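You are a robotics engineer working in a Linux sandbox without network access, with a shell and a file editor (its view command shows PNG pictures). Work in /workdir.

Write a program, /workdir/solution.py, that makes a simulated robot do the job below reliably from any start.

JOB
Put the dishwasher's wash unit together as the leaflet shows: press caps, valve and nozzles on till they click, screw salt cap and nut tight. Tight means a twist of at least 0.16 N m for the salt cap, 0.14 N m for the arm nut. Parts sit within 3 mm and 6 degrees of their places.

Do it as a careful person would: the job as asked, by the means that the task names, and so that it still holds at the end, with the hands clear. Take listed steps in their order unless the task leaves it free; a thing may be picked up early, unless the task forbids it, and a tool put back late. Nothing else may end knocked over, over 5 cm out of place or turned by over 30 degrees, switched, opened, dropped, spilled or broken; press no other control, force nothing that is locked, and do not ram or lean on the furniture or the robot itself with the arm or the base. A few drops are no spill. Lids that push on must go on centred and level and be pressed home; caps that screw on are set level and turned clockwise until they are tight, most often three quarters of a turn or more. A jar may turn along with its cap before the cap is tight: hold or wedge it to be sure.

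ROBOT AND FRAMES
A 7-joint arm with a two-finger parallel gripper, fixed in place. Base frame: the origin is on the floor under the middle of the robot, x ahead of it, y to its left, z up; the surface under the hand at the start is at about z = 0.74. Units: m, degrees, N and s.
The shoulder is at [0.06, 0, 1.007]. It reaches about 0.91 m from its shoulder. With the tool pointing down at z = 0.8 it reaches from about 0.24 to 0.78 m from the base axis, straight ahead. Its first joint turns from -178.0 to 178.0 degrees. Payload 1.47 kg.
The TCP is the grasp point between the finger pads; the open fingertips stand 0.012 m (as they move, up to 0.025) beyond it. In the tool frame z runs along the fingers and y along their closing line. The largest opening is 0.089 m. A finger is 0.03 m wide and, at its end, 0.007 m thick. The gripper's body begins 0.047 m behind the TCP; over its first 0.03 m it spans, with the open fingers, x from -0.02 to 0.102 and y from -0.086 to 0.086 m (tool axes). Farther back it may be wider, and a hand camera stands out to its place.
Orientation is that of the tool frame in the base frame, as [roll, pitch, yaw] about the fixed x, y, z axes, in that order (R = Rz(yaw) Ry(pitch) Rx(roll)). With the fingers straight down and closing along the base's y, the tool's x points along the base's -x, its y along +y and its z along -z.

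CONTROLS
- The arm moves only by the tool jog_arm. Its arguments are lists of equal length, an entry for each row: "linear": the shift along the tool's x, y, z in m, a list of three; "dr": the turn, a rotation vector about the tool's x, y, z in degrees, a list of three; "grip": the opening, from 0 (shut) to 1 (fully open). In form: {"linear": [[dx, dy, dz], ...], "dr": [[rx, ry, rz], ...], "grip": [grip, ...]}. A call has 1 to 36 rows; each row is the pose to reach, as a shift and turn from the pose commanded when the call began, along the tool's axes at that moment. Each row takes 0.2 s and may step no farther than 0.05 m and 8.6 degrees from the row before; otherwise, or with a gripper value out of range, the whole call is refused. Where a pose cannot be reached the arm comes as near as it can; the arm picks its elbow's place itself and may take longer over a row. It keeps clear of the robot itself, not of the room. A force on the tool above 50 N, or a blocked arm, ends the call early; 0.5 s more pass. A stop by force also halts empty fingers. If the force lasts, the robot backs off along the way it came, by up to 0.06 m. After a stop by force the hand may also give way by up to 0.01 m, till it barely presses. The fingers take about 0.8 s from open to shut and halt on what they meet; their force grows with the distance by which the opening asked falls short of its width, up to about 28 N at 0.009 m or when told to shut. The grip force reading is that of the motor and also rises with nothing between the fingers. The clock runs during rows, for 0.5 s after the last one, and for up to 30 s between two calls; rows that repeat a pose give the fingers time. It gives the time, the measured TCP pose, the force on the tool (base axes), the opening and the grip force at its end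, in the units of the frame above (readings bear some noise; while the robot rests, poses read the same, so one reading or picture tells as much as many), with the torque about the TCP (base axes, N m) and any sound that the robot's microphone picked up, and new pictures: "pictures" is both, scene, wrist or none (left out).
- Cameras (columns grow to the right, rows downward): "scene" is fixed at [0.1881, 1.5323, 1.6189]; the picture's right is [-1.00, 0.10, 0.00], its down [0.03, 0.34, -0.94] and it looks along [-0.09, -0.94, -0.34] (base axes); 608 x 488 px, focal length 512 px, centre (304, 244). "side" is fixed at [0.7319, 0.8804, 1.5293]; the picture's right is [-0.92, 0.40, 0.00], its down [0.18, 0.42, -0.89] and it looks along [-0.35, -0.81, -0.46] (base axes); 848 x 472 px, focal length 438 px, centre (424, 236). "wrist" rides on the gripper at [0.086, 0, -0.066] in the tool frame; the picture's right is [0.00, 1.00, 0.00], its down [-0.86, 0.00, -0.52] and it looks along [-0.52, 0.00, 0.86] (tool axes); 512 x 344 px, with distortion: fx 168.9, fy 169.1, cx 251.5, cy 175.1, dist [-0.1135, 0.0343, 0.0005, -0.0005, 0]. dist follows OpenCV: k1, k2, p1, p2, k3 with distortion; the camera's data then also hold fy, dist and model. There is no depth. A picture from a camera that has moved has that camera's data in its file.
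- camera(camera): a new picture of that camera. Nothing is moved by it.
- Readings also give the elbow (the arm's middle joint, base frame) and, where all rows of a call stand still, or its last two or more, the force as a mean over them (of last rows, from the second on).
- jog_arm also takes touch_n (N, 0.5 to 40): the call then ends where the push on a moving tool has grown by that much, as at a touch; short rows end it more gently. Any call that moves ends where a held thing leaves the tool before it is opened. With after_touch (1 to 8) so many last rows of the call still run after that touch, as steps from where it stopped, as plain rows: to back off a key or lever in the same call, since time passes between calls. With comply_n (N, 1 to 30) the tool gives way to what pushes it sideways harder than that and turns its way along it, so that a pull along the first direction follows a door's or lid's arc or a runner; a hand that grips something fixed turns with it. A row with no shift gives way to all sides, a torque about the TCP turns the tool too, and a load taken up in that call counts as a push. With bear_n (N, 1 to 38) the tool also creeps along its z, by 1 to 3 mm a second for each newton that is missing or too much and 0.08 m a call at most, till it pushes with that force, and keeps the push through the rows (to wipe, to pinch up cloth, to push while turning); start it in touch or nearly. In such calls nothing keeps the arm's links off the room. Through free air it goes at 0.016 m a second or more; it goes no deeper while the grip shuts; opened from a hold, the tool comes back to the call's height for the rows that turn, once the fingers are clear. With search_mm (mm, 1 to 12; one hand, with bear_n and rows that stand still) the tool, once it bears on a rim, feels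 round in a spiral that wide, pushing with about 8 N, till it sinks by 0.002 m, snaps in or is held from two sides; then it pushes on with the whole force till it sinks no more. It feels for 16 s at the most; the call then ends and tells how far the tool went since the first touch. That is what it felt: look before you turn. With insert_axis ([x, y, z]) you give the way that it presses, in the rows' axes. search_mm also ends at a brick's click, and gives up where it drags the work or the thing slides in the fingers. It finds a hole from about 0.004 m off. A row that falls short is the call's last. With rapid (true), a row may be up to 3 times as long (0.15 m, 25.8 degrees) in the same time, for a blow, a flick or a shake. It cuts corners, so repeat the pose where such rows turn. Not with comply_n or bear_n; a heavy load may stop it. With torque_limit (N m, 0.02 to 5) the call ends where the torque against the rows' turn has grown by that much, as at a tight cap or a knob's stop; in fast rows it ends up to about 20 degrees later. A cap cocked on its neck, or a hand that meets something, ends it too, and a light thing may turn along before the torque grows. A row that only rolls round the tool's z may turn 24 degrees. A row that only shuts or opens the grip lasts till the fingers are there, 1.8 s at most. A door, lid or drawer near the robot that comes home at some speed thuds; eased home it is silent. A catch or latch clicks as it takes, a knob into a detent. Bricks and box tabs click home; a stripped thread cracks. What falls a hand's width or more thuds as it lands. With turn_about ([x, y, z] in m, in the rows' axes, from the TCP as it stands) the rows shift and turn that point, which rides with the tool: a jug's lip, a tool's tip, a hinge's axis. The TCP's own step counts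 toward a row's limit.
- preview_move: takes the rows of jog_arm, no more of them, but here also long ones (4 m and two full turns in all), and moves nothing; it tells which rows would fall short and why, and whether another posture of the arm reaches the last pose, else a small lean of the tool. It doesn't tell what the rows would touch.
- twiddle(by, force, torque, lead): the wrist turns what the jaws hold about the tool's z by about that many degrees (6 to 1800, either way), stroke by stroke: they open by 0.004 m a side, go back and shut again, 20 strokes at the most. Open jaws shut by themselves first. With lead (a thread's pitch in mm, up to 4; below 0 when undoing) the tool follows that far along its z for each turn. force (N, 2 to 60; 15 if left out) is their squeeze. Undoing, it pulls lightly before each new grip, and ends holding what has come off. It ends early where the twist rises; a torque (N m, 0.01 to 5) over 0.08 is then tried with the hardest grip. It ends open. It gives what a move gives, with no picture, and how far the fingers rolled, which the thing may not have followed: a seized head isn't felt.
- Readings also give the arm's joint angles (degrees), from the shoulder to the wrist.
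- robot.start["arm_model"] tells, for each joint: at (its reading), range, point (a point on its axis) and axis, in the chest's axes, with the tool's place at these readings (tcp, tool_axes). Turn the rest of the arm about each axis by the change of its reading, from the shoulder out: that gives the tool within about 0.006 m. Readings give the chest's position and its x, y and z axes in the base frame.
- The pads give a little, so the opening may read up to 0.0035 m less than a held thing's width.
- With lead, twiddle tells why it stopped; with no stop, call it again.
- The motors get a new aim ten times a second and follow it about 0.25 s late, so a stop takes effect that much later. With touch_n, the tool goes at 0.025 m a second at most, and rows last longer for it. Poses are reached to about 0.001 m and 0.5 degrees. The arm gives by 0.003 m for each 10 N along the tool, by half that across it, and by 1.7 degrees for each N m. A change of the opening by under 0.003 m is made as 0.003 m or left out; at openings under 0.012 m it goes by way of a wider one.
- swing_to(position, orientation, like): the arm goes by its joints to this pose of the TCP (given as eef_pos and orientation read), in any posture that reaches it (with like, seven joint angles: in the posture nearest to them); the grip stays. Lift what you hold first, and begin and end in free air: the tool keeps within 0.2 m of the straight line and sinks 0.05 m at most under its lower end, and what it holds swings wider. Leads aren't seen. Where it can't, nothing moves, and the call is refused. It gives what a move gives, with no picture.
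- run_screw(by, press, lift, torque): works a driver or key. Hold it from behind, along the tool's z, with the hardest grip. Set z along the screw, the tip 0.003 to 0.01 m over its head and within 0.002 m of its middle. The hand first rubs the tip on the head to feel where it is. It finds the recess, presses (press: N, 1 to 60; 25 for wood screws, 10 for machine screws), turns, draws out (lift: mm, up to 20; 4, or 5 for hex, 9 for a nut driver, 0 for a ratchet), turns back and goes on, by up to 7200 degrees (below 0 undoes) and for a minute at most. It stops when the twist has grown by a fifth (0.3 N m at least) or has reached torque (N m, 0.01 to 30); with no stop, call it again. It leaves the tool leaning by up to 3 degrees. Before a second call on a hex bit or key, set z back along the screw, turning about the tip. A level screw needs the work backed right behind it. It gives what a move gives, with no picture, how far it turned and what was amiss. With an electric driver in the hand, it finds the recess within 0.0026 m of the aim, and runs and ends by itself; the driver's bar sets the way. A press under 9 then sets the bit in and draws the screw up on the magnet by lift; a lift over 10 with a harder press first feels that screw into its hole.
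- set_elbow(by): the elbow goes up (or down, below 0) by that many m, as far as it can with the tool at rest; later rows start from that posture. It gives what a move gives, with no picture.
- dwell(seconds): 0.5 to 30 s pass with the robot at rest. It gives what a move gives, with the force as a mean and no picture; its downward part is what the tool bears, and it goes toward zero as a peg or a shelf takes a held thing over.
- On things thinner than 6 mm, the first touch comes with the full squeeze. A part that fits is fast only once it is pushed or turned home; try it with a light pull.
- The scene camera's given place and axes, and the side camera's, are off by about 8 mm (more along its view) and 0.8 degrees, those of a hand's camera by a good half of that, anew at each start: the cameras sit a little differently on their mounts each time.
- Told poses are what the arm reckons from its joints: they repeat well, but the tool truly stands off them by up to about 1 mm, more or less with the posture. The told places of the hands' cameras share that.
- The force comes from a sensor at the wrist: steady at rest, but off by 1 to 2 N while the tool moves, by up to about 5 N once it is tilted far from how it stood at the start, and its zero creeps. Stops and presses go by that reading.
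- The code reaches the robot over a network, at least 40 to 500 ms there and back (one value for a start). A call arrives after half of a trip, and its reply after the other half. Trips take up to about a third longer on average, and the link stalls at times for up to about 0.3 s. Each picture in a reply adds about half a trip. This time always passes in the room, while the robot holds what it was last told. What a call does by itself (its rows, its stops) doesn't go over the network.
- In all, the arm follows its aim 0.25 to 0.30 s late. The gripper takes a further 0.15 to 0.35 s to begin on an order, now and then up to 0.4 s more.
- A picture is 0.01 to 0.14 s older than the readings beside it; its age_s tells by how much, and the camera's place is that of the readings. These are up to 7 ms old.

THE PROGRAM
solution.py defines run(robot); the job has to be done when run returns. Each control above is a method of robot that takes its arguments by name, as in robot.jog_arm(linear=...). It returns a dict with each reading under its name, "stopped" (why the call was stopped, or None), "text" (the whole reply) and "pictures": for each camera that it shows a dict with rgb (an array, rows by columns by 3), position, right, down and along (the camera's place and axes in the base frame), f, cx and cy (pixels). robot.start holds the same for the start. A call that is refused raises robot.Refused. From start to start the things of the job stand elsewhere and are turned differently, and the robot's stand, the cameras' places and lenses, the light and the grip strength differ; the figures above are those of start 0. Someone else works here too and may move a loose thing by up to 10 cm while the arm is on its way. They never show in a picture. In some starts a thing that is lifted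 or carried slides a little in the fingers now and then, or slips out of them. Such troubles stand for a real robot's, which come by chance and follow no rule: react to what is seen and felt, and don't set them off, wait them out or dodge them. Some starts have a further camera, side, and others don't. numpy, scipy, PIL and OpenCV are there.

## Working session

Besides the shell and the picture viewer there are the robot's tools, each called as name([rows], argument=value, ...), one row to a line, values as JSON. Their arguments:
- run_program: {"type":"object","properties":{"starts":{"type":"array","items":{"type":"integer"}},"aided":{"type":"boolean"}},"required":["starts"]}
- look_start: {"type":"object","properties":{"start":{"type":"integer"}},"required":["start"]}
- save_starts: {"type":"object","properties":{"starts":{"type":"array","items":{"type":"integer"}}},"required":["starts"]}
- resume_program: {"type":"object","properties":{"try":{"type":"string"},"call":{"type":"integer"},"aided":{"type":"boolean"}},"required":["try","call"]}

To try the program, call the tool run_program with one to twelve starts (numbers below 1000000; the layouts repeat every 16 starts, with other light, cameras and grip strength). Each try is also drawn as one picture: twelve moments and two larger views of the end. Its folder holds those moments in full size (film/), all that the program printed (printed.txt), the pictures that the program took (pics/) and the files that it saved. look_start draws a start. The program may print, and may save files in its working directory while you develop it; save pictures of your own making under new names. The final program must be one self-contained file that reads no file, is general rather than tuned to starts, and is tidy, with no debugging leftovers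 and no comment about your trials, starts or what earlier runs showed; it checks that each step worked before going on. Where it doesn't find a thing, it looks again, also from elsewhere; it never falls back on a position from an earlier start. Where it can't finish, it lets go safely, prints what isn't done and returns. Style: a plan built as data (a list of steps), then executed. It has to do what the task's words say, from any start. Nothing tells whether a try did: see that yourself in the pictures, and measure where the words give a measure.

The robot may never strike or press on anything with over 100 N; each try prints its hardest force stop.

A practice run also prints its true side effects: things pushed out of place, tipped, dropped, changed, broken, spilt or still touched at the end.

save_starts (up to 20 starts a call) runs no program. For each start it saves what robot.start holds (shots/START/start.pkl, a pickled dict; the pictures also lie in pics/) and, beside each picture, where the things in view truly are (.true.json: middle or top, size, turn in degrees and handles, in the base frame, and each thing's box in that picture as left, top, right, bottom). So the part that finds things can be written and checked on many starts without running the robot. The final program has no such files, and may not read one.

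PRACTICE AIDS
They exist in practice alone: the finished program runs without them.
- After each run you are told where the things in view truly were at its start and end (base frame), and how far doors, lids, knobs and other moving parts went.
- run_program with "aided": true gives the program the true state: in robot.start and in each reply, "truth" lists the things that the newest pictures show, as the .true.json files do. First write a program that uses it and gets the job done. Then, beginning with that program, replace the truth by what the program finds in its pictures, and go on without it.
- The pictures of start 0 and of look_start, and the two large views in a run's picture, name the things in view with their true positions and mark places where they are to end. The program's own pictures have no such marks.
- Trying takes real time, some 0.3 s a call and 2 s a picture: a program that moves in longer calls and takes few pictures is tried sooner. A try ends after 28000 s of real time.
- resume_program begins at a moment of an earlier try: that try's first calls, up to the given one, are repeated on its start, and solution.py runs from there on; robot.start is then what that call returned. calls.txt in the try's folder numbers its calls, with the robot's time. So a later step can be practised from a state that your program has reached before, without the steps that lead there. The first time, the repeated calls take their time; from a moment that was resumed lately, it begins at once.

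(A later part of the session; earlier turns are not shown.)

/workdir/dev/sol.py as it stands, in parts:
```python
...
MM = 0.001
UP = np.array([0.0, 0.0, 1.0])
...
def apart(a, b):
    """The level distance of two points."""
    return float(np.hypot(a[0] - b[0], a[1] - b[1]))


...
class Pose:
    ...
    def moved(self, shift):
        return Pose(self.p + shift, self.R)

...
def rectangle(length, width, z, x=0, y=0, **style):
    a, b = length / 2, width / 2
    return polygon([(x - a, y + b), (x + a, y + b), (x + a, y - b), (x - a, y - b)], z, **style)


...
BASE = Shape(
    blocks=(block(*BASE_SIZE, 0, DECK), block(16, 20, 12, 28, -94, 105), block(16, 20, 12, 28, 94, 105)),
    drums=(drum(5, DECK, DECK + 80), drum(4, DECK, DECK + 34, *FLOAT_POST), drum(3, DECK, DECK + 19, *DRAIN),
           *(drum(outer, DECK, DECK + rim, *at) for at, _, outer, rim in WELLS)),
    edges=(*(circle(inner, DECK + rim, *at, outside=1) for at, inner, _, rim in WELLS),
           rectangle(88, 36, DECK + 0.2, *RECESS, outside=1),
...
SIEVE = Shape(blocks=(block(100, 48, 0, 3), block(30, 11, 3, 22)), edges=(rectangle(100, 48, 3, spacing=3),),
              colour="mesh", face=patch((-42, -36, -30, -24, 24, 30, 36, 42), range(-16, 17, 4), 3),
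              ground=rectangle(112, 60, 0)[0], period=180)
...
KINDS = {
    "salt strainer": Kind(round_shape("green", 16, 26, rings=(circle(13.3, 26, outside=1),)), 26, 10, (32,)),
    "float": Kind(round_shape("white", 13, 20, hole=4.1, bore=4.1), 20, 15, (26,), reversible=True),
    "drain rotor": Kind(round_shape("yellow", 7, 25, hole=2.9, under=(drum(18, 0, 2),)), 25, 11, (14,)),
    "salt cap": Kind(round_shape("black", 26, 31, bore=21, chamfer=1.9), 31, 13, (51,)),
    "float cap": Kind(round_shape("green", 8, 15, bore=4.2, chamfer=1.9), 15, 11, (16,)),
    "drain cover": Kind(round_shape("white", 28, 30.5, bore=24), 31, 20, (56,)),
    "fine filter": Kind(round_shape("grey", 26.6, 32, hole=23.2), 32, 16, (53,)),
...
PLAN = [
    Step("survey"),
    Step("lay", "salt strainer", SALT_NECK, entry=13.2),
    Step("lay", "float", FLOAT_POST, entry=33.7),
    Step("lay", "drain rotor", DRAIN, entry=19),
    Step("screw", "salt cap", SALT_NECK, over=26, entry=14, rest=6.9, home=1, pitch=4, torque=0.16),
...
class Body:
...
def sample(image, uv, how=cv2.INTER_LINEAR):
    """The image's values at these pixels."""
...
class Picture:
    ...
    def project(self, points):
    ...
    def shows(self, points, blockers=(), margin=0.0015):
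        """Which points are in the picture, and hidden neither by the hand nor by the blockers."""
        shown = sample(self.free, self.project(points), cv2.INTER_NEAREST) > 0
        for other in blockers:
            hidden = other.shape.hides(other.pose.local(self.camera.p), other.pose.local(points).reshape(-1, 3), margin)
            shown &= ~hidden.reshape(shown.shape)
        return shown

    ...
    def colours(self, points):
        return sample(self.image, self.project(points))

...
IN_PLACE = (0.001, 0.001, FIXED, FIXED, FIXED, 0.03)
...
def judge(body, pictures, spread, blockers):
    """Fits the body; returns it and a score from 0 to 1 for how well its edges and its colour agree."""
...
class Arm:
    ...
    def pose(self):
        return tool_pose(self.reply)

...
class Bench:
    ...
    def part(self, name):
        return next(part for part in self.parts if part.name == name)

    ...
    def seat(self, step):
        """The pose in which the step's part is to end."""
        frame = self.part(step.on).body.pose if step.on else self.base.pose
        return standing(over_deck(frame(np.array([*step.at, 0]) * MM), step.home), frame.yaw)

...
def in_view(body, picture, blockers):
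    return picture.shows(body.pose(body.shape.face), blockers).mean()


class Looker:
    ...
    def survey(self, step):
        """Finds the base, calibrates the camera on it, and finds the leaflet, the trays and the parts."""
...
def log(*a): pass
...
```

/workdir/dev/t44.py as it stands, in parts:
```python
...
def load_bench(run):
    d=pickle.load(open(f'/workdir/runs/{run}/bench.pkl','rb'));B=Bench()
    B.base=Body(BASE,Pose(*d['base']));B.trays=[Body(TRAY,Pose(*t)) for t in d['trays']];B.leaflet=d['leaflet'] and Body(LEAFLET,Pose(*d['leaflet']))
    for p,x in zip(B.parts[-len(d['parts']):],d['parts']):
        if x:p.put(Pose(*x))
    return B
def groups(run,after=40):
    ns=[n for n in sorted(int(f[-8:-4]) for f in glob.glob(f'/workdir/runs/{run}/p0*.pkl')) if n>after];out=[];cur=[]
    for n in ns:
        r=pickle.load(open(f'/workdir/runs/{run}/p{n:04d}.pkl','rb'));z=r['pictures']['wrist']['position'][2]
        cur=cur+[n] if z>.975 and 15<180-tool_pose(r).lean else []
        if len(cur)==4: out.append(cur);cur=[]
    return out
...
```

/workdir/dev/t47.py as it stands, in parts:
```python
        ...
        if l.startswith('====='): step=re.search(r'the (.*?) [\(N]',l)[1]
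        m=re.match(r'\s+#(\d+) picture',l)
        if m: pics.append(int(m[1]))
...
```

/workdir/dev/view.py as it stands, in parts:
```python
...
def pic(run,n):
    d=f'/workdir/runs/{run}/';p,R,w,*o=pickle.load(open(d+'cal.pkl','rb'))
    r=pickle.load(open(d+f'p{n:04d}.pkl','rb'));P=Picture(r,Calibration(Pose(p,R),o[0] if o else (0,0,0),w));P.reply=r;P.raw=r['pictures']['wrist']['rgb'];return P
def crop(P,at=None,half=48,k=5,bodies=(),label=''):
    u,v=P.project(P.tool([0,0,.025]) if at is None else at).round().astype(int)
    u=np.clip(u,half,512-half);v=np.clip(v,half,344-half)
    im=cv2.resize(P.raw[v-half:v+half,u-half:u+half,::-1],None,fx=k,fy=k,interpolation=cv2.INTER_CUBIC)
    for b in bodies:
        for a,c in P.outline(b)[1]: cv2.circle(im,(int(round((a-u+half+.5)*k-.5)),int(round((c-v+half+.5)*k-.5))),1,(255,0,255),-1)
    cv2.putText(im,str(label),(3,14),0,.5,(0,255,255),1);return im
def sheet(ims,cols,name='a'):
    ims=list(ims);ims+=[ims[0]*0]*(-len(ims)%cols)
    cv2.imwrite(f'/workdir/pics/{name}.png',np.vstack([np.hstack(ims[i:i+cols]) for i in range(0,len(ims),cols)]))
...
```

```bash
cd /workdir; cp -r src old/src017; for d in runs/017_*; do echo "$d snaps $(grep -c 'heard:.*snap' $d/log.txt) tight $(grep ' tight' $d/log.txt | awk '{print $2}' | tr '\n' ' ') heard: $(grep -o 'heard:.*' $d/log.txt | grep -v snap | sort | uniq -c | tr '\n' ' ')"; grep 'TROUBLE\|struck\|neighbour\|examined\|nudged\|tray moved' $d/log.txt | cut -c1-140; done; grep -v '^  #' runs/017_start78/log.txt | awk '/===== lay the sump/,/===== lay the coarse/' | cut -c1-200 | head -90
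```

```text
runs/017_start64 snaps 9 tight 0.26 0.22  heard: 
   neighbour blue nozzle 0.0
   examined 0 66 1.0
runs/017_start65 snaps 9 tight 0.25 0.21  heard: 
runs/017_start66 snaps 9 tight 0.22 0.23  heard: 
   examined 0 104 1.0
runs/017_start67 snaps 9 tight 0.26 0.21  heard: 
   neighbour spray arm 0.03
runs/017_start68 snaps 9 tight 0.26 0.22  heard: 
runs/017_start69 snaps 9 tight 0.25 0.24  heard: 
runs/017_start72 snaps 9 tight 0.24 0.22  heard: 
   TROUBLE the check valve has slid in the fingers 
   TROUBLE the sump sieve has slid in the fingers 
   struck coarse filter
   examined 180 -104 0.54
   examined 0 -45 0.5
runs/017_start73 snaps 9 tight 0.24 0.22  heard: 
   examined 0 97 1.0
   neighbour blue nozzle 0.26
   TROUBLE the blue nozzle has slid in the fingers 
   nudged blue nozzle [-2.49  3.63  0.45] 0.94
runs/017_start75 snaps 9 tight 0.24 0.21  heard: 
runs/017_start76 snaps 9 tight 0.23 0.23  heard: 
runs/017_start77 snaps 9 tight 0.25 0.21  heard: 
runs/017_start78 snaps 9 tight 0.26 0.22  heard: 
   TROUBLE the sump sieve has slid in the fingers 
   TROUBLE the sump sieve is not where it seemed to be 
   TROUBLE the sump sieve is not where it seemed to be 
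   nudged sump sieve [ 6.79 -1.24  0.08] 0.86
   TROUBLE the sump sieve is not where it seemed to be 
   TROUBLE the sump sieve is not where it seemed to be 
   TROUBLE the sump sieve is not where it seemed to be 
===== lay the sump sieve (72, -52)
   nadir [-0.9   0.38  0.4 ] 1.0 0.76
   hover [-0.05 -0.3  -0.01] 1.0
   in hand [-0.5  -0.54 30.48] roll 75 tilt 5
   set down [-0.14  0.39  0.1 ] [0.2  0.   1.14] [54.0, 61.1, 39.7, 67.8, -33.5, 61.4, -61.3]
   nadir [0.31 0.03 0.42] 1.0 0.76
   hover [-0.14 -0.09 -0.05] 1.0
   in hand [ 0.47 -0.29 32.1 ] roll 75 tilt 0
   slid -8.75 0.39 0.15
   TROUBLE the sump sieve has slid in the fingers 
   base [ 0.32  0.6  -0.08] -0.04 1.0 208
   base [-0.55 -0.52 -0.31] 0.03 0.99 128
   base [ 0.27 -0.21 -0.29] 0.0 1.0 146
   base [ 0.54  0.22 -0.41] -0.03 1.0 221
   on seat 0.81
   nadir [1.03 0.31 5.12] 0.86 0.86
   hover [ 0.58  1.68 -0.79] 0.91
   closed at 0.0 for 11.0
   TROUBLE the sump sieve is not where it seemed to be 
   base [-0.31  0.64 -0.28] -0.01 1.0 159
   base [-0.24 -0.88 -0.3 ] 0.05 0.99 117
   base [ 0.08 -0.06 -0.29] 0.01 1.0 122
   base [ 0.47  0.16 -0.12] -0.06 1.0 175
   nadir [-1.33  2.83  0.31] 0.78 0.78
   nadir [ 1.39 -2.76  5.02] 0.92 0.92
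   nadir [-0.15 -0.09  5.04] 0.87 0.87
   hover [ 3.38 -2.76  3.34] 0.83
   nadir [-1.14  2.9   0.58] 0.83 0.83
   nadir [ 1.34 -2.68  5.14] 0.92 0.92
   hover [ 0.87  1.03 -0.58] 0.9
   closed at 0.0 for 11.0
   TROUBLE the sump sieve is not where it seemed to be 
   base [-0.27  0.38 -0.36] 0.0 1.0 159
   base [-0.36 -0.02 -0.24] 0.04 1.0 119
   base [ 0.26 -0.43 -0.42] 0.03 1.0 125
   base [ 0.37  0.45 -0.38] -0.05 1.0 173
   nudged sump sieve [ 6.79 -1.24  0.08] 0.86
   nadir [-2.8  4.   0. ] 0.0 0.0
   record sump sieve [386.49 213.04 780.  ] 0.78 lean 0 {'sump sieve': np.float64(0.78)}
   nadir [0.21 4.9  5.04] 0.98 0.98
   nadir [0.97 1.27 5.12] 0.92 0.92
   hover [ 3.33 -3.02  2.96] 0.86
   nadir [-1.02  2.53  0.44] 0.91 0.91
   hover [-2.32  2.98 -1.45] 0.8
   nadir [-0.21 -0.23  0.79] 0.78 0.78
   hover [-2.23  3.09 -1.23] 0.8
   TROUBLE the sump sieve is not where it seemed to be 
   base [-0.5  -0.02 -0.32] -0.02 1.0 158
   base [-0.24 -0.18 -0.26] 0.07 1.0 111
   base [ 0.24 -0.31 -0.52] -0.02 1.0 119
   base [ 0.2   0.19 -0.17] -0.05 1.0 173
   nadir [ 1.62 -1.87  4.85] 0.94 0.94
   hover [ 3.21 -3.38  3.63] 0.93
   nadir [-1.03  2.48  0.91] 0.83 0.83
   hover [-2.33  2.69 -1.43] 0.8
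   nadir [ 0.96 -2.47  5.23] 0.91 0.91
   hover [ 3.16 -2.74  2.61] 0.69
   nadir [-0.97  2.52  0.52] 0.82 0.82
   hover [-2.4  2.   0. ] 0.0
   nadir [ 0.1  -0.4   1.21] 0.71 0.71
   hover [-2.87  3.14 -1.24] 0.82
   TROUBLE the sump sieve is not where it seemed to be 
   base [-0.13  0.21 -0.2 ] 0.01 1.0 159
   base [-0.45  0.02 -0.09] 0.02 1.0 116
   base [ 0.46 -0.43 -0.32] 0.01 1.0 125
   base [ 0.39  0.35 -0.2 ] -0.01 1.0 174
   nadir [-0.5  -0.01  0.41] 0.8 0.8
   hover [-2.43  3.16 -1.36] 0.85
   nadir [ 1.11 -2.37  5.16] 0.92 0.92
   hover [ 3.17 -2.62  3.18] 0.81
   nadir [-1.12  2.51  0.65] 0.83 0.83
   hover [-2.45  3.01 -1.41] 0.85
   nadir [ 1.09 -2.46  5.08] 0.89 0.89
   hover [ 3.29 -2.4   2.08] 0.71
   nadir [-1.15  2.6   0.75] 0.81 0.81
   hover [-2.  2.  0.] 0.0
   TROUBLE the sump sieve is not where it seemed to be 
   GIVEN UP
===== lay the coarse filter (-88, -50)
```

```bash
cd /workdir && awk '/===== lay the sump/,/===== lay the coarse/' runs/017_start78/log.txt | cut -c1-200 | head -90
```

```text
===== lay the sump sieve (72, -52)
  #215 t438 jog_arm 17  p[252.2, 679.0, 811.0] F[0.2, -0.4, -0.4] Tz0.01 w24.4/0 j3,7 36,-68
  #216 picture
   nadir [-0.9   0.38  0.4 ] 1.0 0.76
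  #217 t440 jog_arm 5  p[192.2, 705.6, 823.7] F[0.2, -1.0, -0.9] Tz0.01 w19.6/0 j3,7 38,-67
  #218 t442 jog_arm 8 {'touch_n': 6} p[193.0, 708.6, 798.5] F[0.3, -0.6, -0.3] Tz0.01 w19.6/0 j3,7 37,-67
  #219 picture
   hover [-0.05 -0.3  -0.01] 1.0
  #220 t444 jog_arm 7 {'touch_n': 4} p[193.1, 708.5, 774.1] F[0.2, -0.5, -0.2] Tz0.01 w19.6/0 j3,7 37,-67
  #221 t446 jog_arm 1  p[193.0, 708.6, 774.4] F[0.3, -0.7, -0.1] Tz0.00 w12.0/28 j3,7 37,-67
   in hand [-0.5  -0.54 30.48] roll 75 tilt 5
  #222 picture
  #223 t448 jog_arm 8  p[188.5, 665.0, 835.0] F[0.0, -0.8, -0.8] Tz0.00 w12.0/28 j3,7 42,-62
  #224 t453 jog_arm 27 {'touch_n': 3} p[188.6, 665.3, 774.5] F[0.2, -0.9, 0.3] Tz0.01 w12.0/28 j3,7 40,-61 stopped in row 20: the force on the tool changed by as much as was asked; the commanded pose 
   set down [-0.14  0.39  0.1 ] [0.2  0.   1.14] [54.0, 61.1, 39.7, 67.8, -33.5, 61.4, -61.3]
  #225 t454 jog_arm 1  p[188.5, 665.3, 774.4] F[0.2, -0.8, -0.2] Tz0.00 w20.0/0 j3,7 40,-61
  #226 t456 jog_arm 6  p[188.3, 664.8, 834.6] F[0.3, -0.8, -0.7] Tz0.00 w20.0/0 j3,7 42,-62
  #227 t458 jog_arm 5  p[246.9, 636.4, 809.7] F[0.1, -0.8, -0.5] Tz0.01 w20.0/0 j3,7 38,-64
  #228 picture
   nadir [0.31 0.03 0.42] 1.0 0.76
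  #229 t460 jog_arm 5  p[186.3, 666.5, 825.9] F[0.5, -0.9, -0.5] Tz0.01 w20.0/0 j3,7 38,-60
  #230 t462 jog_arm 8 {'touch_n': 6} p[186.9, 666.4, 797.6] F[0.4, -0.8, -0.7] Tz0.01 w20.0/0 j3,7 37,-60
  #231 picture
   hover [-0.14 -0.09 -0.05] 1.0
  #232 t464 jog_arm 6 {'touch_n': 4} p[187.3, 666.1, 775.7] F[0.2, -0.7, -0.5] Tz0.01 w20.0/0 j3,7 36,-59
  #233 t466 jog_arm 1  p[187.4, 666.2, 776.1] F[0.3, -0.4, -0.6] Tz0.01 w12.0/28 j3,7 36,-59
   in hand [ 0.47 -0.29 32.1 ] roll 75 tilt 0
  #234 picture
  #235 t474 jog_arm 36  p[385.2, 218.1, 829.9] F[0.1, -0.7, -0.7] Tz0.01 w12.0/28 j3,7 18,78
  #236 picture
   slid -8.75 0.39 0.15
   TROUBLE the sump sieve has slid in the fingers 
  #237 t482 jog_arm 33  p[187.4, 666.1, 836.6] F[0.2, -0.7, -1.2] Tz0.01 w12.0/28 j3,7 39,-60
  #238 t485 jog_arm 27 {'touch_n': 3} p[187.3, 666.8, 788.6] F[0.1, -0.3, 0.3] Tz0.03 w12.0/28 j3,7 38,-59 stopped in row 12: the force on the tool changed by as much as was asked; the commanded pose 
  #239 t486 jog_arm 5  p[187.6, 666.8, 834.1] F[0.3, -0.6, -0.9] Tz0.01 w12.0/28 j3,7 39,-60
  #240 t490 jog_arm 15  p[234.4, 525.9, 899.4] F[0.2, -0.8, -1.1] Tz0.03 w12.0/28 j3,7 35,10
  #241 picture
  #242 t492 jog_arm 7  p[263.1, 673.3, 898.4] F[0.2, -0.9, -0.9] Tz0.03 w12.0/28 j3,7 28,14
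  #243 picture
  #244 t495 jog_arm 7  p[117.7, 700.3, 898.0] F[0.1, -0.6, -1.0] Tz0.02 w12.0/27 j3,7 30,16
  #245 picture
  #246 t497 jog_arm 7  p[92.2, 552.4, 898.6] F[0.3, -0.7, -1.0] Tz0.03 w12.0/28 j3,7 40,11
  #247 picture
  #248 t502 jog_arm 17  p[187.1, 665.3, 836.3] F[0.3, -0.6, -0.8] Tz0.01 w12.0/28 j3,7 39,-60
  #249 t505 jog_arm 27 {'touch_n': 3} p[187.0, 665.7, 788.6] F[0.6, -1.1, 0.1] Tz0.02 w12.0/28 j3,7 37,-59 stopped in row 12: the force on the tool changed by as much as was asked; the commanded pose 
  #250 t507 jog_arm 5  p[187.1, 666.0, 833.8] F[0.3, -0.6, -1.2] Tz0.01 w12.0/28 j3,7 38,-60
  #251 t510 jog_arm 15  p[233.8, 525.9, 899.3] F[0.4, -0.6, -1.0] Tz0.04 w12.0/28 j3,7 34,9
  #252 picture
  #253 t513 jog_arm 7  p[263.3, 673.9, 897.7] F[0.0, -0.7, -0.5] Tz0.03 w0.0/23 j3,7 27,14 stopped in row 7: the held thing left the tool; the commanded pose is now the measured one
  #254 t514 jog_arm 1  p[263.4, 673.9, 898.0] F[0.3, -0.7, -0.7] Tz0.04 w10.0/0 j3,7 27,14
  #255 t516 jog_arm 5  p[263.1, 673.4, 942.8] F[0.3, -0.9, -0.8] Tz0.04 w10.0/0 j3,7 29,12
  #256 t518 jog_arm 6  p[263.4, 673.6, 1118.8] F[0.4, -0.7, -0.7] Tz0.04 w10.0/0 j3,7 29,7
  #257 t520 swing_t 0 {'position': [0.18, 0.38, 1.12], 'orientation': [180.0, 0.0, 73.2], 'like': [73.2, 0.0, 0.0, 100.0, 0.0, 80.0, 0.0]} p[175.6, 382.2, 1120.0] F[0.5, -0.5, -0.7] Tz0.02 w10.0/0 j3,
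  #258 t523 jog_arm 15  p[325.4, 168.6, 898.5] F[0.2, -0.5, -0.4] Tz0.04 w10.0/0 j3,7 -18,15
  #259 picture
  #260 t526 jog_arm 7  p[436.2, 271.5, 898.6] F[0.4, -0.7, -0.9] Tz0.05 w10.0/0 j3,7 -24,5
  #261 picture
  #262 t528 jog_arm 7  p[335.6, 371.6, 898.4] F[0.2, -0.8, -0.7] Tz0.04 w10.0/0 j3,7 -15,3
  #263 picture
  #264 t530 jog_arm 7  p[232.5, 264.1, 898.2] F[0.4, -0.6, -0.6] Tz0.04 w10.0/0 j3,7 -11,8
  #265 picture
   base [ 0.32  0.6  -0.08] -0.04 1.0 208
   base [-0.55 -0.52 -0.31] 0.03 0.99 128
   base [ 0.27 -0.21 -0.29] 0.0 1.0 146
   base [ 0.54  0.22 -0.41] -0.03 1.0 221
   on seat 0.81
  #266 t534 jog_arm 13  p[314.9, 217.6, 846.3] F[0.1, -0.6, -0.7] Tz0.01 w10.0/0 j3,7 -7,52
  #267 picture
   nadir [1.03 0.31 5.12] 0.86 0.86
  #268 t537 jog_arm 8  p[388.3, 219.5, 861.8] F[-0.1, -0.5, -0.7] Tz0.02 w20.0/0 j3,7 -6,78
  #269 t539 jog_arm 8 {'touch_n': 6} p[387.5, 218.8, 834.1] F[0.2, -0.5, -0.6] Tz0.02 w20.0/0 j3,7 -6,77
  #270 picture
   hover [ 0.58  1.68 -0.79] 0.91
  #271 t541 jog_arm 6 {'touch_n': 4} p[388.1, 219.3, 811.3] F[0.3, -0.4, -0.6] Tz0.02 w20.0/0 j3,7 -6,77
  #272 t543 jog_arm 1  p[388.0, 219.3, 811.4] F[0.3, -0.5, -0.5] Tz0.02 w0.0/22 j3,7 -6,77
   closed at 0.0 for 11.0
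   TROUBLE the sump sieve is not where it seemed to be 
  #273 t544 jog_arm 1  p[388.0, 219.3, 811.4] F[0.3, -0.5, -0.5] Tz0.02 w10.0/0 j3,7 -6,77
  #274 t546 jog_arm 5  p[387.6, 219.2, 856.4] F[0.0, -0.4, -0.9] Tz0.02 w10.0/0 j3,7 -6,78
  #275 t548 jog_arm 8  p[387.7, 220.2, 1119.3] F[0.1, -0.6, -1.0] Tz0.02 w10.0/0 j3,7 -5,79
  #276 t550 swing_t 0 {'position': [0.39, 0.22, 1.12], 'orientation': [180.0, 0.0, 33.9], 'like': [33.9, 0.0, 0.0, 100.0, 0.0, 80.0, 0.0]} p[392.0, 223.1, 1120.4] F[0.1, -0.6, -0.9] Tz0.01 w10.0/0 j3,
  #277 t553 jog_arm 11  p[325.9, 168.8, 897.6] F[0.3, -0.5, -0.8] Tz0.05 w10.0/0 j3,7 0,-0
  #278 picture
  #279 t556 jog_arm 7  p[436.8, 271.5, 898.7] F[0.1, -0.8, -0.7] Tz0.05 w10.0/0 j3,7 2,-1
  #280 picture
  #281 t558 jog_arm 7  p[336.1, 371.6, 898.5] F[0.1, -0.9, -0.8] Tz0.04 w10.0/0 j3,7 11,-2
  #282 picture
  #283 t560 jog_arm 7  p[232.7, 264.2, 898.0] F[-0.2, -0.7, -0.5] Tz0.03 w10.0/0 j3,7 9,-8
  #284 picture
   base [-0.31  0.64 -0.28] -0.01 1.0 159
```

```bash
cd /workdir/dev && python3 - <<'E'
from view import *
r='017_start78'
ims=[crop(pic(r,n),half=60,k=3,label=n) for n in (234,236,241,247,252)]
ims+=[crop(pic(r,n),np.array([.388,.219,.78]),half=60,k=3,label=n) for n in (261,267,270)]
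sheet(ims,4)
E
awk '/===== lay the sump/,/===== lay the fe/' ../runs/017_start72/log.txt | cut -c1-200 | grep -v 'picture$' | head -120
```

```text
===== lay the sump sieve (72, -52)
  #252 t519 jog_arm 12  p[327.9, 596.3, 809.6] F[0.2, 0.7, 0.2] Tz0.01 w25.5/0 j3,7 -1,-74
   nadir [ 1.2  -2.85 -0.07] 1.0 0.78
  #254 t521 jog_arm 4  p[329.5, 593.6, 809.8] F[0.4, 0.9, 0.2] Tz0.00 w25.5/0 j3,7 -1,-74
   nadir [-0.23 -0.02 -0.22] 1.0 0.76
  #256 t523 jog_arm 5  p[278.8, 637.7, 825.3] F[0.4, 0.7, 0.5] Tz0.00 w20.4/0 j3,7 -2,-69
  #257 t526 jog_arm 8 {'touch_n': 6} p[278.6, 637.4, 798.0] F[0.0, 0.5, 0.1] Tz0.00 w20.4/0 j3,7 -1,-69
   hover [ 0.16 -0.19 -0.03] 0.95
  #259 t528 jog_arm 6 {'touch_n': 4} p[278.5, 637.3, 775.4] F[0.4, 0.2, 0.3] Tz0.01 w20.4/0 j3,7 -1,-69
  #260 t530 jog_arm 1  p[278.9, 637.4, 775.8] F[0.8, 0.3, 0.5] Tz-0.01 w11.8/28 j3,7 -1,-69
   in hand [ 0.14 -0.17 31.8 ] roll 68 tilt 0
  #262 t535 jog_arm 19  p[492.5, 304.9, 828.0] F[0.2, 0.8, 0.2] Tz0.00 w11.8/28 j3,7 -25,-18
   slid -3.75 0.59 0.27
   TROUBLE the sump sieve has slid in the fingers 
  #264 t540 jog_arm 18  p[289.5, 627.7, 837.5] F[0.7, 0.6, 0.3] Tz0.00 w11.8/28 j3,7 -1,-70
  #265 t544 jog_arm 28 {'touch_n': 3} p[290.3, 628.3, 781.3] F[0.6, 0.8, 1.1] Tz0.00 w11.8/28 j3,7 -2,-71 stopped in row 16: the force on the tool changed by as much as was asked; the commanded pose n
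   set down [0.46 0.44 5.5 ] [-0.1  0.2  0.8] [71.4, 52.0, -2.3, 70.3, 2.2, 57.9, -70.6]
  #266 t545 jog_arm 1  p[289.6, 627.1, 781.3] F[0.4, 1.0, 0.5] Tz0.01 w20.0/0 j3,7 -2,-71
  #267 t547 jog_arm 5  p[290.2, 627.9, 840.9] F[0.3, 0.4, 0.1] Tz0.01 w20.0/0 j3,7 -2,-70
  #268 t550 jog_arm 8  p[267.9, 568.3, 1118.7] F[0.5, 0.7, 0.1] Tz0.01 w20.0/0 j3,7 1,-69
  #269 t553 swing_t 0 {'position': [0.2, 0.38, 1.12], 'orientation': [180.0, 0.0, 69.91], 'like': [69.91, 0.0, 0.0, 100.0, 0.0, 80.0, 0.0]} p[197.4, 376.2, 1120.1] F[0.7, 0.7, 0.7] Tz0.01 w20.0/0 j3,7
  #270 t558 jog_arm 16  p[352.4, 158.5, 898.8] F[0.3, 0.4, 0.0] Tz-0.01 w20.0/0 j3,7 -18,14
  #272 t561 jog_arm 7  p[468.4, 252.3, 899.3] F[-0.1, 0.3, -0.2] Tz-0.02 w20.0/0 j3,7 -24,4
  #274 t563 jog_arm 7  p[375.3, 360.8, 899.1] F[0.4, 0.6, 0.3] Tz0.00 w20.0/0 j3,7 -14,1
  #276 t566 jog_arm 7  p[263.8, 262.4, 898.5] F[0.0, 0.7, 0.0] Tz-0.01 w20.0/0 j3,7 -12,9
   base [-0.44  0.63 -0.26] 0.03 1.0 158
   base [-0.03 -0.24 -0.17] 0.08 0.99 149
   base [ 0.03 -0.05  0.3 ] -0.16 1.0 150
   base [ 0.52  0.27 -0.13] 0.0 0.99 171
  #278 t569 jog_arm 9  p[313.4, 482.8, 898.5] F[0.5, 0.5, 0.2] Tz0.01 w20.0/0 j3,7 -9,-2
  #280 t572 jog_arm 7  p[366.5, 622.1, 897.8] F[0.3, 0.7, 0.2] Tz0.00 w20.0/0 j3,7 -8,-4
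  #282 t574 jog_arm 7  p[228.2, 673.8, 898.3] F[0.4, 0.4, 0.1] Tz0.03 w20.0/0 j3,7 -6,-3
  #284 t577 jog_arm 7  p[178.4, 532.2, 899.1] F[0.5, 0.3, 0.0] Tz0.03 w20.0/0 j3,7 -5,-1
   struck coarse filter
   record coarse filter [181.82 452.32 744.  ] 0.57 lean 0 {'coarse filter': np.float64(0.57)}
  #286 t584 jog_arm 13  p[340.0, 584.2, 809.9] F[0.1, 0.0, 0.2] Tz0.01 w20.0/0 j3,7 0,-75
   nadir [-0.69 -0.86  0.14] 1.0 0.75
  #288 t586 jog_arm 5  p[288.8, 627.5, 825.3] F[0.5, 0.4, 0.2] Tz0.00 w20.0/0 j3,7 -0,-70
  #289 t588 jog_arm 8 {'touch_n': 6} p[289.7, 627.8, 797.5] F[0.5, 0.5, 0.6] Tz0.00 w20.0/0 j3,7 0,-70
   hover [-0.16 -0.43 -0.14] 0.96
  #291 t591 jog_arm 6 {'touch_n': 4} p[289.8, 627.3, 775.5] F[0.4, 0.3, 0.3] Tz0.00 w20.0/0 j3,7 0,-69
  #292 t592 jog_arm 1  p[289.8, 627.4, 775.6] F[0.3, 0.4, 0.6] Tz0.02 w11.8/28 j3,7 0,-69
   in hand [ 0.36 -0.15 31.6 ] roll 69 tilt 0
  #294 t597 jog_arm 19  p[492.4, 305.2, 829.1] F[0.5, 0.4, -0.4] Tz0.00 w11.8/28 j3,7 -24,-17
   slid 0.0 0.9 0.9
   base [-0.26 -0.46  0.06] 0.15 1.0 57
  #296 t599 jog_arm 5  p[492.4, 304.7, 819.9] F[0.3, 0.3, -0.1] Tz0.00 w11.8/28 j3,7 -23,-18
   over [-0.51 -0.51] 8.3
  #297 t603 jog_arm 21 {'touch_n': 3} p[493.0, 305.8, 811.8] F[0.6, 0.5, 0.5] Tz0.01 w11.8/28 j3,7 -23,-18 stopped in row 16: the force on the tool changed by as much as was asked; the commanded pose 
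   down [0.17 0.59] 0.2 F [0.3 0.2 0.6]
  #298 t605 jog_arm 1  p[493.0, 305.8, 811.7] F[0.4, 0.6, 0.1] Tz0.00 w20.0/0 j3,7 -23,-18
  #299 t607 jog_arm 5  p[492.6, 305.7, 856.7] F[0.4, 0.5, 0.3] Tz0.00 w20.0/0 j3,7 -24,-16
   base [-0.2  -0.05 -0.29] -0.05 1.0 60
   check [-0.02 -0.18 -0.  ] 0.3 0.86
===== lay the coarse filter (-88, -50)
  #301 t610 jog_arm 12  p[158.6, 368.1, 833.7] F[0.2, -0.1, 0.5] Tz0.01 w20.0/0 j3,7 -2,1
   examined 180 -104 0.54
  #303 t616 jog_arm 18  p[105.0, 444.2, 813.5] F[0.5, 0.4, 0.0] Tz0.00 w20.0/0 j3,7 -5,128
  #305 t621 jog_arm 19  p[215.1, 355.7, 814.7] F[0.7, 0.4, 0.2] Tz0.01 w20.0/0 j3,7 -10,-0
  #307 t626 jog_arm 16  p[276.4, 483.8, 813.8] F[0.2, 0.1, 0.4] Tz0.00 w20.0/0 j3,7 -8,-92
  #309 t629 jog_arm 10  p[161.1, 396.5, 813.5] F[0.4, 0.4, -0.1] Tz0.00 w20.0/0 j3,7 -4,-48
   examined 0 -45 0.5
  #311 t635 jog_arm 10  p[169.0, 363.1, 834.1] F[0.5, 0.1, 0.2] Tz-0.01 w20.0/0 j3,7 -3,0
   nadir [0.19 0.08 1.89] 1.0 1.0
  #313 t638 jog_arm 6  p[193.7, 447.0, 852.9] F[0.4, 0.3, 0.3] Tz0.00 w22.9/0 j3,7 -9,-2
  #314 t640 jog_arm 9 {'touch_n': 6} p[194.0, 446.1, 821.9] F[0.0, 0.3, 0.2] Tz0.00 w22.9/0 j3,7 -8,-2
   hover [0.36 0.14 1.03] 0.86
  #316 t642 jog_arm 5 {'touch_n': 4} p[193.8, 446.9, 802.4] F[0.4, 0.2, 0.4] Tz0.00 w22.9/0 j3,7 -8,-2
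  #317 t644 jog_arm 1  p[193.6, 446.7, 802.2] F[0.3, 0.2, 0.3] Tz0.00 w14.1/28 j3,7 -8,-2
   in hand [ 0.15 -0.21 58.2 ] roll 0 tilt 0
  #319 t648 jog_arm 16  p[375.9, 197.5, 883.1] F[-0.1, 0.3, -0.1] Tz0.00 w14.1/27 j3,7 -29,7
   slid -0.25 0.72 0.7
   base [-0.03  0.29 -0.14] 0.0 0.99 97
  #321 t651 jog_arm 5  p[375.6, 196.8, 873.8] F[0.2, 0.3, 0.2] Tz-0.01 w14.1/28 j3,7 -29,6
   over [-0.   -0.05] 35.6
  #322 t656 jog_arm 28 {'touch_n': 3} p[376.3, 197.2, 841.2] F[0.0, 0.4, 0.7] Tz0.00 w14.1/28 j3,7 -30,4 stopped in row 22: the force on the tool changed by as much as was asked; the commanded pose no
   down [0.7  0.35] 3.0 F [-0.2  0.1  0.5]
  #323 t657 jog_arm 1  p[376.3, 197.2, 841.1] F[0.5, 0.1, 0.3] Tz0.00 w22.6/0 j3,7 -30,4
  #324 t659 jog_arm 5  p[375.8, 196.8, 886.8] F[0.0, 0.3, 0.1] Tz0.00 w22.6/0 j3,7 -28,7
   base [-0.04 -0.06 -0.31] -0.03 0.97 96
   check [ 1.18  0.72 -0.  ] 0.0 0.99
===== lay the feed tower (0, 0)
```

View /workdir/pics/a.png

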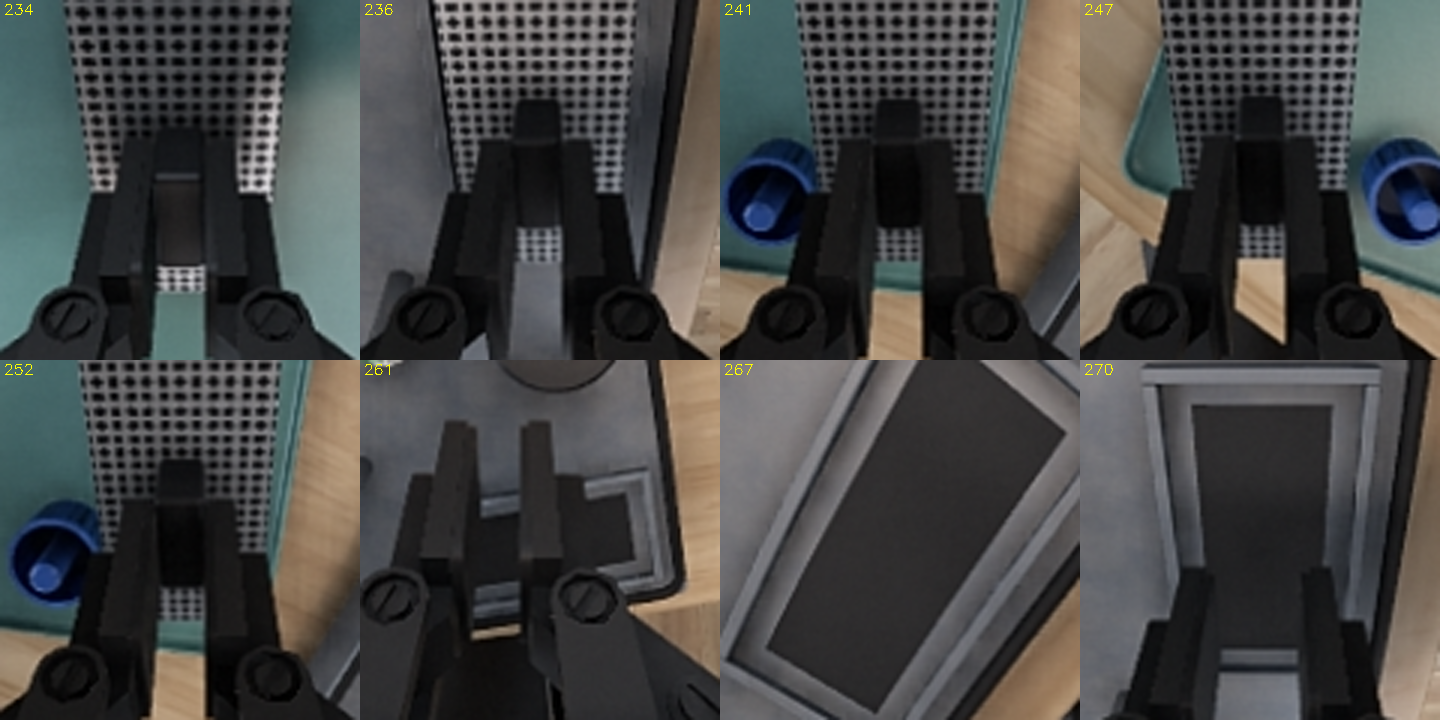

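```bash
cd /workdir/dev && cat > t48.py <<'E'
# scores of parts on empty / filled seats
from t44 import *
import re, collections
steps=[s for s in PLAN if s.at]
res=collections.defaultdict(lambda:([],[]))
for run in sorted(glob.glob('/workdir/runs/017_*')):
    name=run.split('/')[-1]; L=open(run+'/log.txt').read().split('\n'); B=load_bench(name)
    if name.endswith('78'): continue
    k=-2;last=None;checks={}
    for l in L:
        if l.startswith('====='): k+=1
        m=re.match(r'\s+#(\d+) picture',l)
        if m: last=int(m[1])
        if l.startswith('   check') and 0<=k<len(steps): checks[k]=last
    gs=groups(name,0); survey=[n for n in sorted(int(f[-8:-4]) for f in glob.glob(run+'/p0*.pkl'))]
    near=[n for n in survey[:14] if apart(pic(name,n).camera.p,B.base.pose.p)<.12][-4:]
    final=gs[-1]
    def seatbody(s,rest=False):
        st=s if not s.on else replace(s,on='')
        return Body(KINDS[s.part].shape,B.seat(st).moved((s.rest-s.home)*MM*UP*rest))
    for j,s in enumerate(steps[:11]):
        if s.part in('salt cap','drain cover','coarse filter','float cap'): continue
        res[s.part,'4 views'][0].append(judge(seatbody(s,1),[pic(name,n) for n in near],IN_PLACE,[B.base])[1])
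    for j,s in enumerate(steps):
        done=[seatbody(t) for t in steps[:j]]
        for k in range(max(0,j-3),j):
            if k in checks:
                P=pic(name,checks[k]);b=seatbody(s,1);bl=[B.base]+done[:k+1]
                if in_view(b,P,bl)>.5: res[s.part,'close'][0].append(judge(b,[P],IN_PLACE,bl)[1])
        if j in checks: res[s.part,'close'][1].append(judge(seatbody(s),[pic(name,checks[j])],IN_PLACE,[B.base]+done)[1])
        if s.part=='sump sieve': res[s.part,'4 views'][1].append(judge(seatbody(s),[pic(name,n) for n in final],IN_PLACE,[B.base]+[seatbody(t) for t in steps if t is not s])[1])
for k,(a,b) in sorted(res.items()): print(k,'empty n',len(a),np.round(sorted(a)[-3:],2),'filled',np.round(sorted(b)[:3],2))
E
timeout 560 python3 t48.py
```

```text
('arm nut', 'close') empty n 33 [0.38 0.38 0.46] filled [0.64 0.84 0.85]
('bearing ring', 'close') empty n 16 [0. 0. 0.] filled [0.78 0.84 0.88]
('blue nozzle', 'close') empty n 94 [0.09 0.22 0.28] filled [0.18 0.25 0.42]
('check valve', '4 views') empty n 11 [0. 0. 0.] filled []
('check valve', 'close') empty n 22 [0. 0. 0.] filled [0.79 0.83 0.84]
('coarse filter', 'close') empty n 22 [0. 0. 0.] filled [0.96 0.99 1.  ]
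('drain cover', 'close') empty n 20 [0.27 0.28 0.3 ] filled [0.93 0.95 0.97]
('drain rotor', '4 views') empty n 11 [0. 0. 0.] filled []
('drain rotor', 'close') empty n 8 [0. 0. 0.] filled [0.88 0.93 0.93]
('feed tower', '4 views') empty n 11 [0.05 0.07 0.07] filled []
('feed tower', 'close') empty n 7 [0.11 0.14 0.22] filled [0.63 0.75 0.77]
('fine filter', '4 views') empty n 11 [0.19 0.21 0.23] filled []
('fine filter', 'close') empty n 17 [0.2  0.22 0.23] filled [0.58 0.82 0.83]
('float', '4 views') empty n 11 [0.06 0.07 0.13] filled []
('float', 'close') empty n 9 [0.04 0.05 0.1 ] filled [0.82 0.85 0.92]
('float cap', 'close') empty n 21 [0. 0. 0.] filled [0.81 0.83 0.87]
('orange nozzle', 'close') empty n 12 [0.   0.01 0.03] filled [0.18 0.22 0.31]
('salt cap', 'close') empty n 21 [0.13 0.13 0.14] filled [0.73 0.74 0.75]
('salt strainer', '4 views') empty n 11 [0. 0. 0.] filled []
('salt strainer', 'close') empty n 0 [] filled [0.89 0.9  0.91]
('spray arm', 'close') empty n 27 [0.22 0.23 0.24] filled [0.63 0.68 0.74]
('sump sieve', '4 views') empty n 11 [0.66 0.67 0.78] filled [0.89 0.9  0.91]
('sump sieve', 'close') empty n 17 [0.97 0.98 1.  ] filled [0.82 0.86 0.88]
```

```bash
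cd /workdir/dev && cat > t49.py <<'E'
from t44 import *
import re, collections
step=[s for s in PLAN if s.part=='sump sieve'][0]
def feats(P,b,bl):
    im=P.image/P.white; g=np.log(im.mean(2)+8).astype(np.float32)
    tex=np.sqrt(cv2.GaussianBlur((g-cv2.medianBlur(g,5))**2,(0,0),1.5))
    tex2=cv2.medianBlur(abs(g-cv2.GaussianBlur(g,(0,0),1.5)),5)
    pts=b.pose(b.shape.face);ok=P.shows(pts,bl)
    if ok.mean()<.4: return
    uv=P.project(pts[ok]);deck=bl[0].pose(BASE.face);okd=P.shows(deck)
    d=np.median(sample(g,P.project(deck[okd]))) if okd.any() else np.nan
    return np.linalg.norm(P.camera.p-b.pose.p),np.median(sample(tex2,uv)),np.median(sample(g,uv))-d
out=collections.defaultdict(list)
for run in sorted(glob.glob('/workdir/runs/017_*')+glob.glob('/workdir/runs/014_start[12][0-9]')+glob.glob('/workdir/runs/011_*')):
    name=run.split('/')[-1]
    try: L=open(run+'/log.txt').read().split('\n'); B=load_bench(name); pic(name,int(sorted(glob.glob(run+'/p0*.pkl'))[0][-8:-4]))
    except Exception as e: continue
    cur=None;state='empty';seq=[]
    for l in L:
        if l.startswith('====='):
            if cur=='sieve': state='filled'
            cur='sieve' if 'sump sieve' in l else 'survey' if 'survey' in l else 'x'
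        m=re.match(r'\s+#(\d+) picture',l)
        if m and cur!='sieve': seq.append((int(m[1]),state,cur))
    if name.endswith('78') or any('GIVEN' in l for l in L): seq=[s for s in seq if s[1]=='empty']
    seat=Body(SIEVE,B.seat(step));tray=B.part('sump sieve').body
    seq=[s for i,s in enumerate(seq) if s[2]=='survey' or i%4==0 or i>len(seq)-5]
    for n,state,cur in seq:
        P=pic(name,n)
        if apart(P.camera.p,seat.pose.p)<.16:
            f=feats(P,seat,[B.base]); f and out[state,f[0]>.2].append((*f,name,n))
        if cur=='survey' and tray and apart(P.camera.p,tray.pose.p)<.16:
            f=feats(P,tray,[B.base]); f and out['tray',f[0]>.2].append((*f,name,n))
for k,v in sorted(out.items()):
    a=np.array([x[:3] for x in v]);print(k,len(v),'tex',np.percentile(a[:,1],[0,2,10,50,90,98,100]).round(3),'light',np.nanpercentile(a[:,2],[0,2,10,50,90,98,100]).round(2))
pickle.dump(dict(out),open('mesh.pkl','wb'))
E
timeout 570 python3 t49.py 2>&1 | grep -v Warn
```

```text
('empty', np.False_) 35 tex [0.   0.01 0.01 0.01 0.01 0.03 0.03] light [-1.2  -1.13 -0.91 -0.68 -0.56 -0.41 -0.35]
('empty', np.True_) 195 tex [0.01 0.01 0.01 0.03 0.06 0.07 0.08] light [-1.46 -1.36 -1.24 -0.86 -0.59 -0.49 -0.35]
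('filled', np.False_) 56 tex [0.05 0.05 0.07 0.12 0.15 0.18 0.19] light [-0.67 -0.6  -0.47  0.05  0.5   0.63  0.63]
('filled', np.True_) 156 tex [0.02 0.02 0.03 0.08 0.13 0.16 0.2 ] light [-0.79 -0.6  -0.44  0.12  0.54  0.75  0.89]
('tray', np.True_) 82 tex [0.01 0.01 0.02 0.05 0.09 0.12 0.12] light [-0.61 -0.54 -0.45 -0.3   0.17  1.4   1.42]
```

```bash
cd /workdir/dev && python3 - <<'E'
s=open('t49.py').read()
s=s.replace("""    return np.linalg.norm(P.camera.p-b.pose.p),np.median(sample(tex2,uv)),np.median(sample(g,uv))-d""",
"""    border=b.pose(rectangle(94,42,3,spacing=2)[0]);inner=b.pose(rectangle(80,28,3,spacing=2)[0])
    v=[P.colours(q)[P.shows(q,bl+[b],-.001)].mean()+8 for q in (inner,border)]
    return np.linalg.norm(P.camera.p-b.pose.p),np.log(v[0]/v[1]),np.median(sample(g,uv))-d""").replace("'tex',np.percentile","'ratio',np.nanpercentile").replace(".round(3)",".round(2).tolist()")
open('t50.py','w').write(s)
E
timeout 570 python3 t50.py 2>&1 | grep -v Warn
```

```text
('empty', np.False_) 35 ratio [-0.88, -0.8, -0.73, -0.65, -0.48, -0.42, -0.4] light [-1.2  -1.13 -0.91 -0.68 -0.56 -0.41 -0.35]
('empty', np.True_) 195 ratio [-0.93, -0.88, -0.82, -0.74, -0.62, -0.51, -0.42] light [-1.46 -1.36 -1.24 -0.86 -0.59 -0.49 -0.35]
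('filled', np.False_) 56 ratio [-0.15, -0.12, -0.01, 0.07, 0.13, 0.17, 0.21] light [-0.67 -0.6  -0.47  0.05  0.5   0.63  0.63]
('filled', np.True_) 156 ratio [-0.2, -0.13, -0.01, 0.06, 0.11, 0.15, 0.19] light [-0.79 -0.6  -0.44  0.12  0.54  0.75  0.89]
('tray', np.True_) 82 ratio [-0.05, -0.04, -0.02, 0.03, 0.06, 0.09, 0.1] light [-0.61 -0.54 -0.45 -0.3   0.17  1.4   1.42]
```

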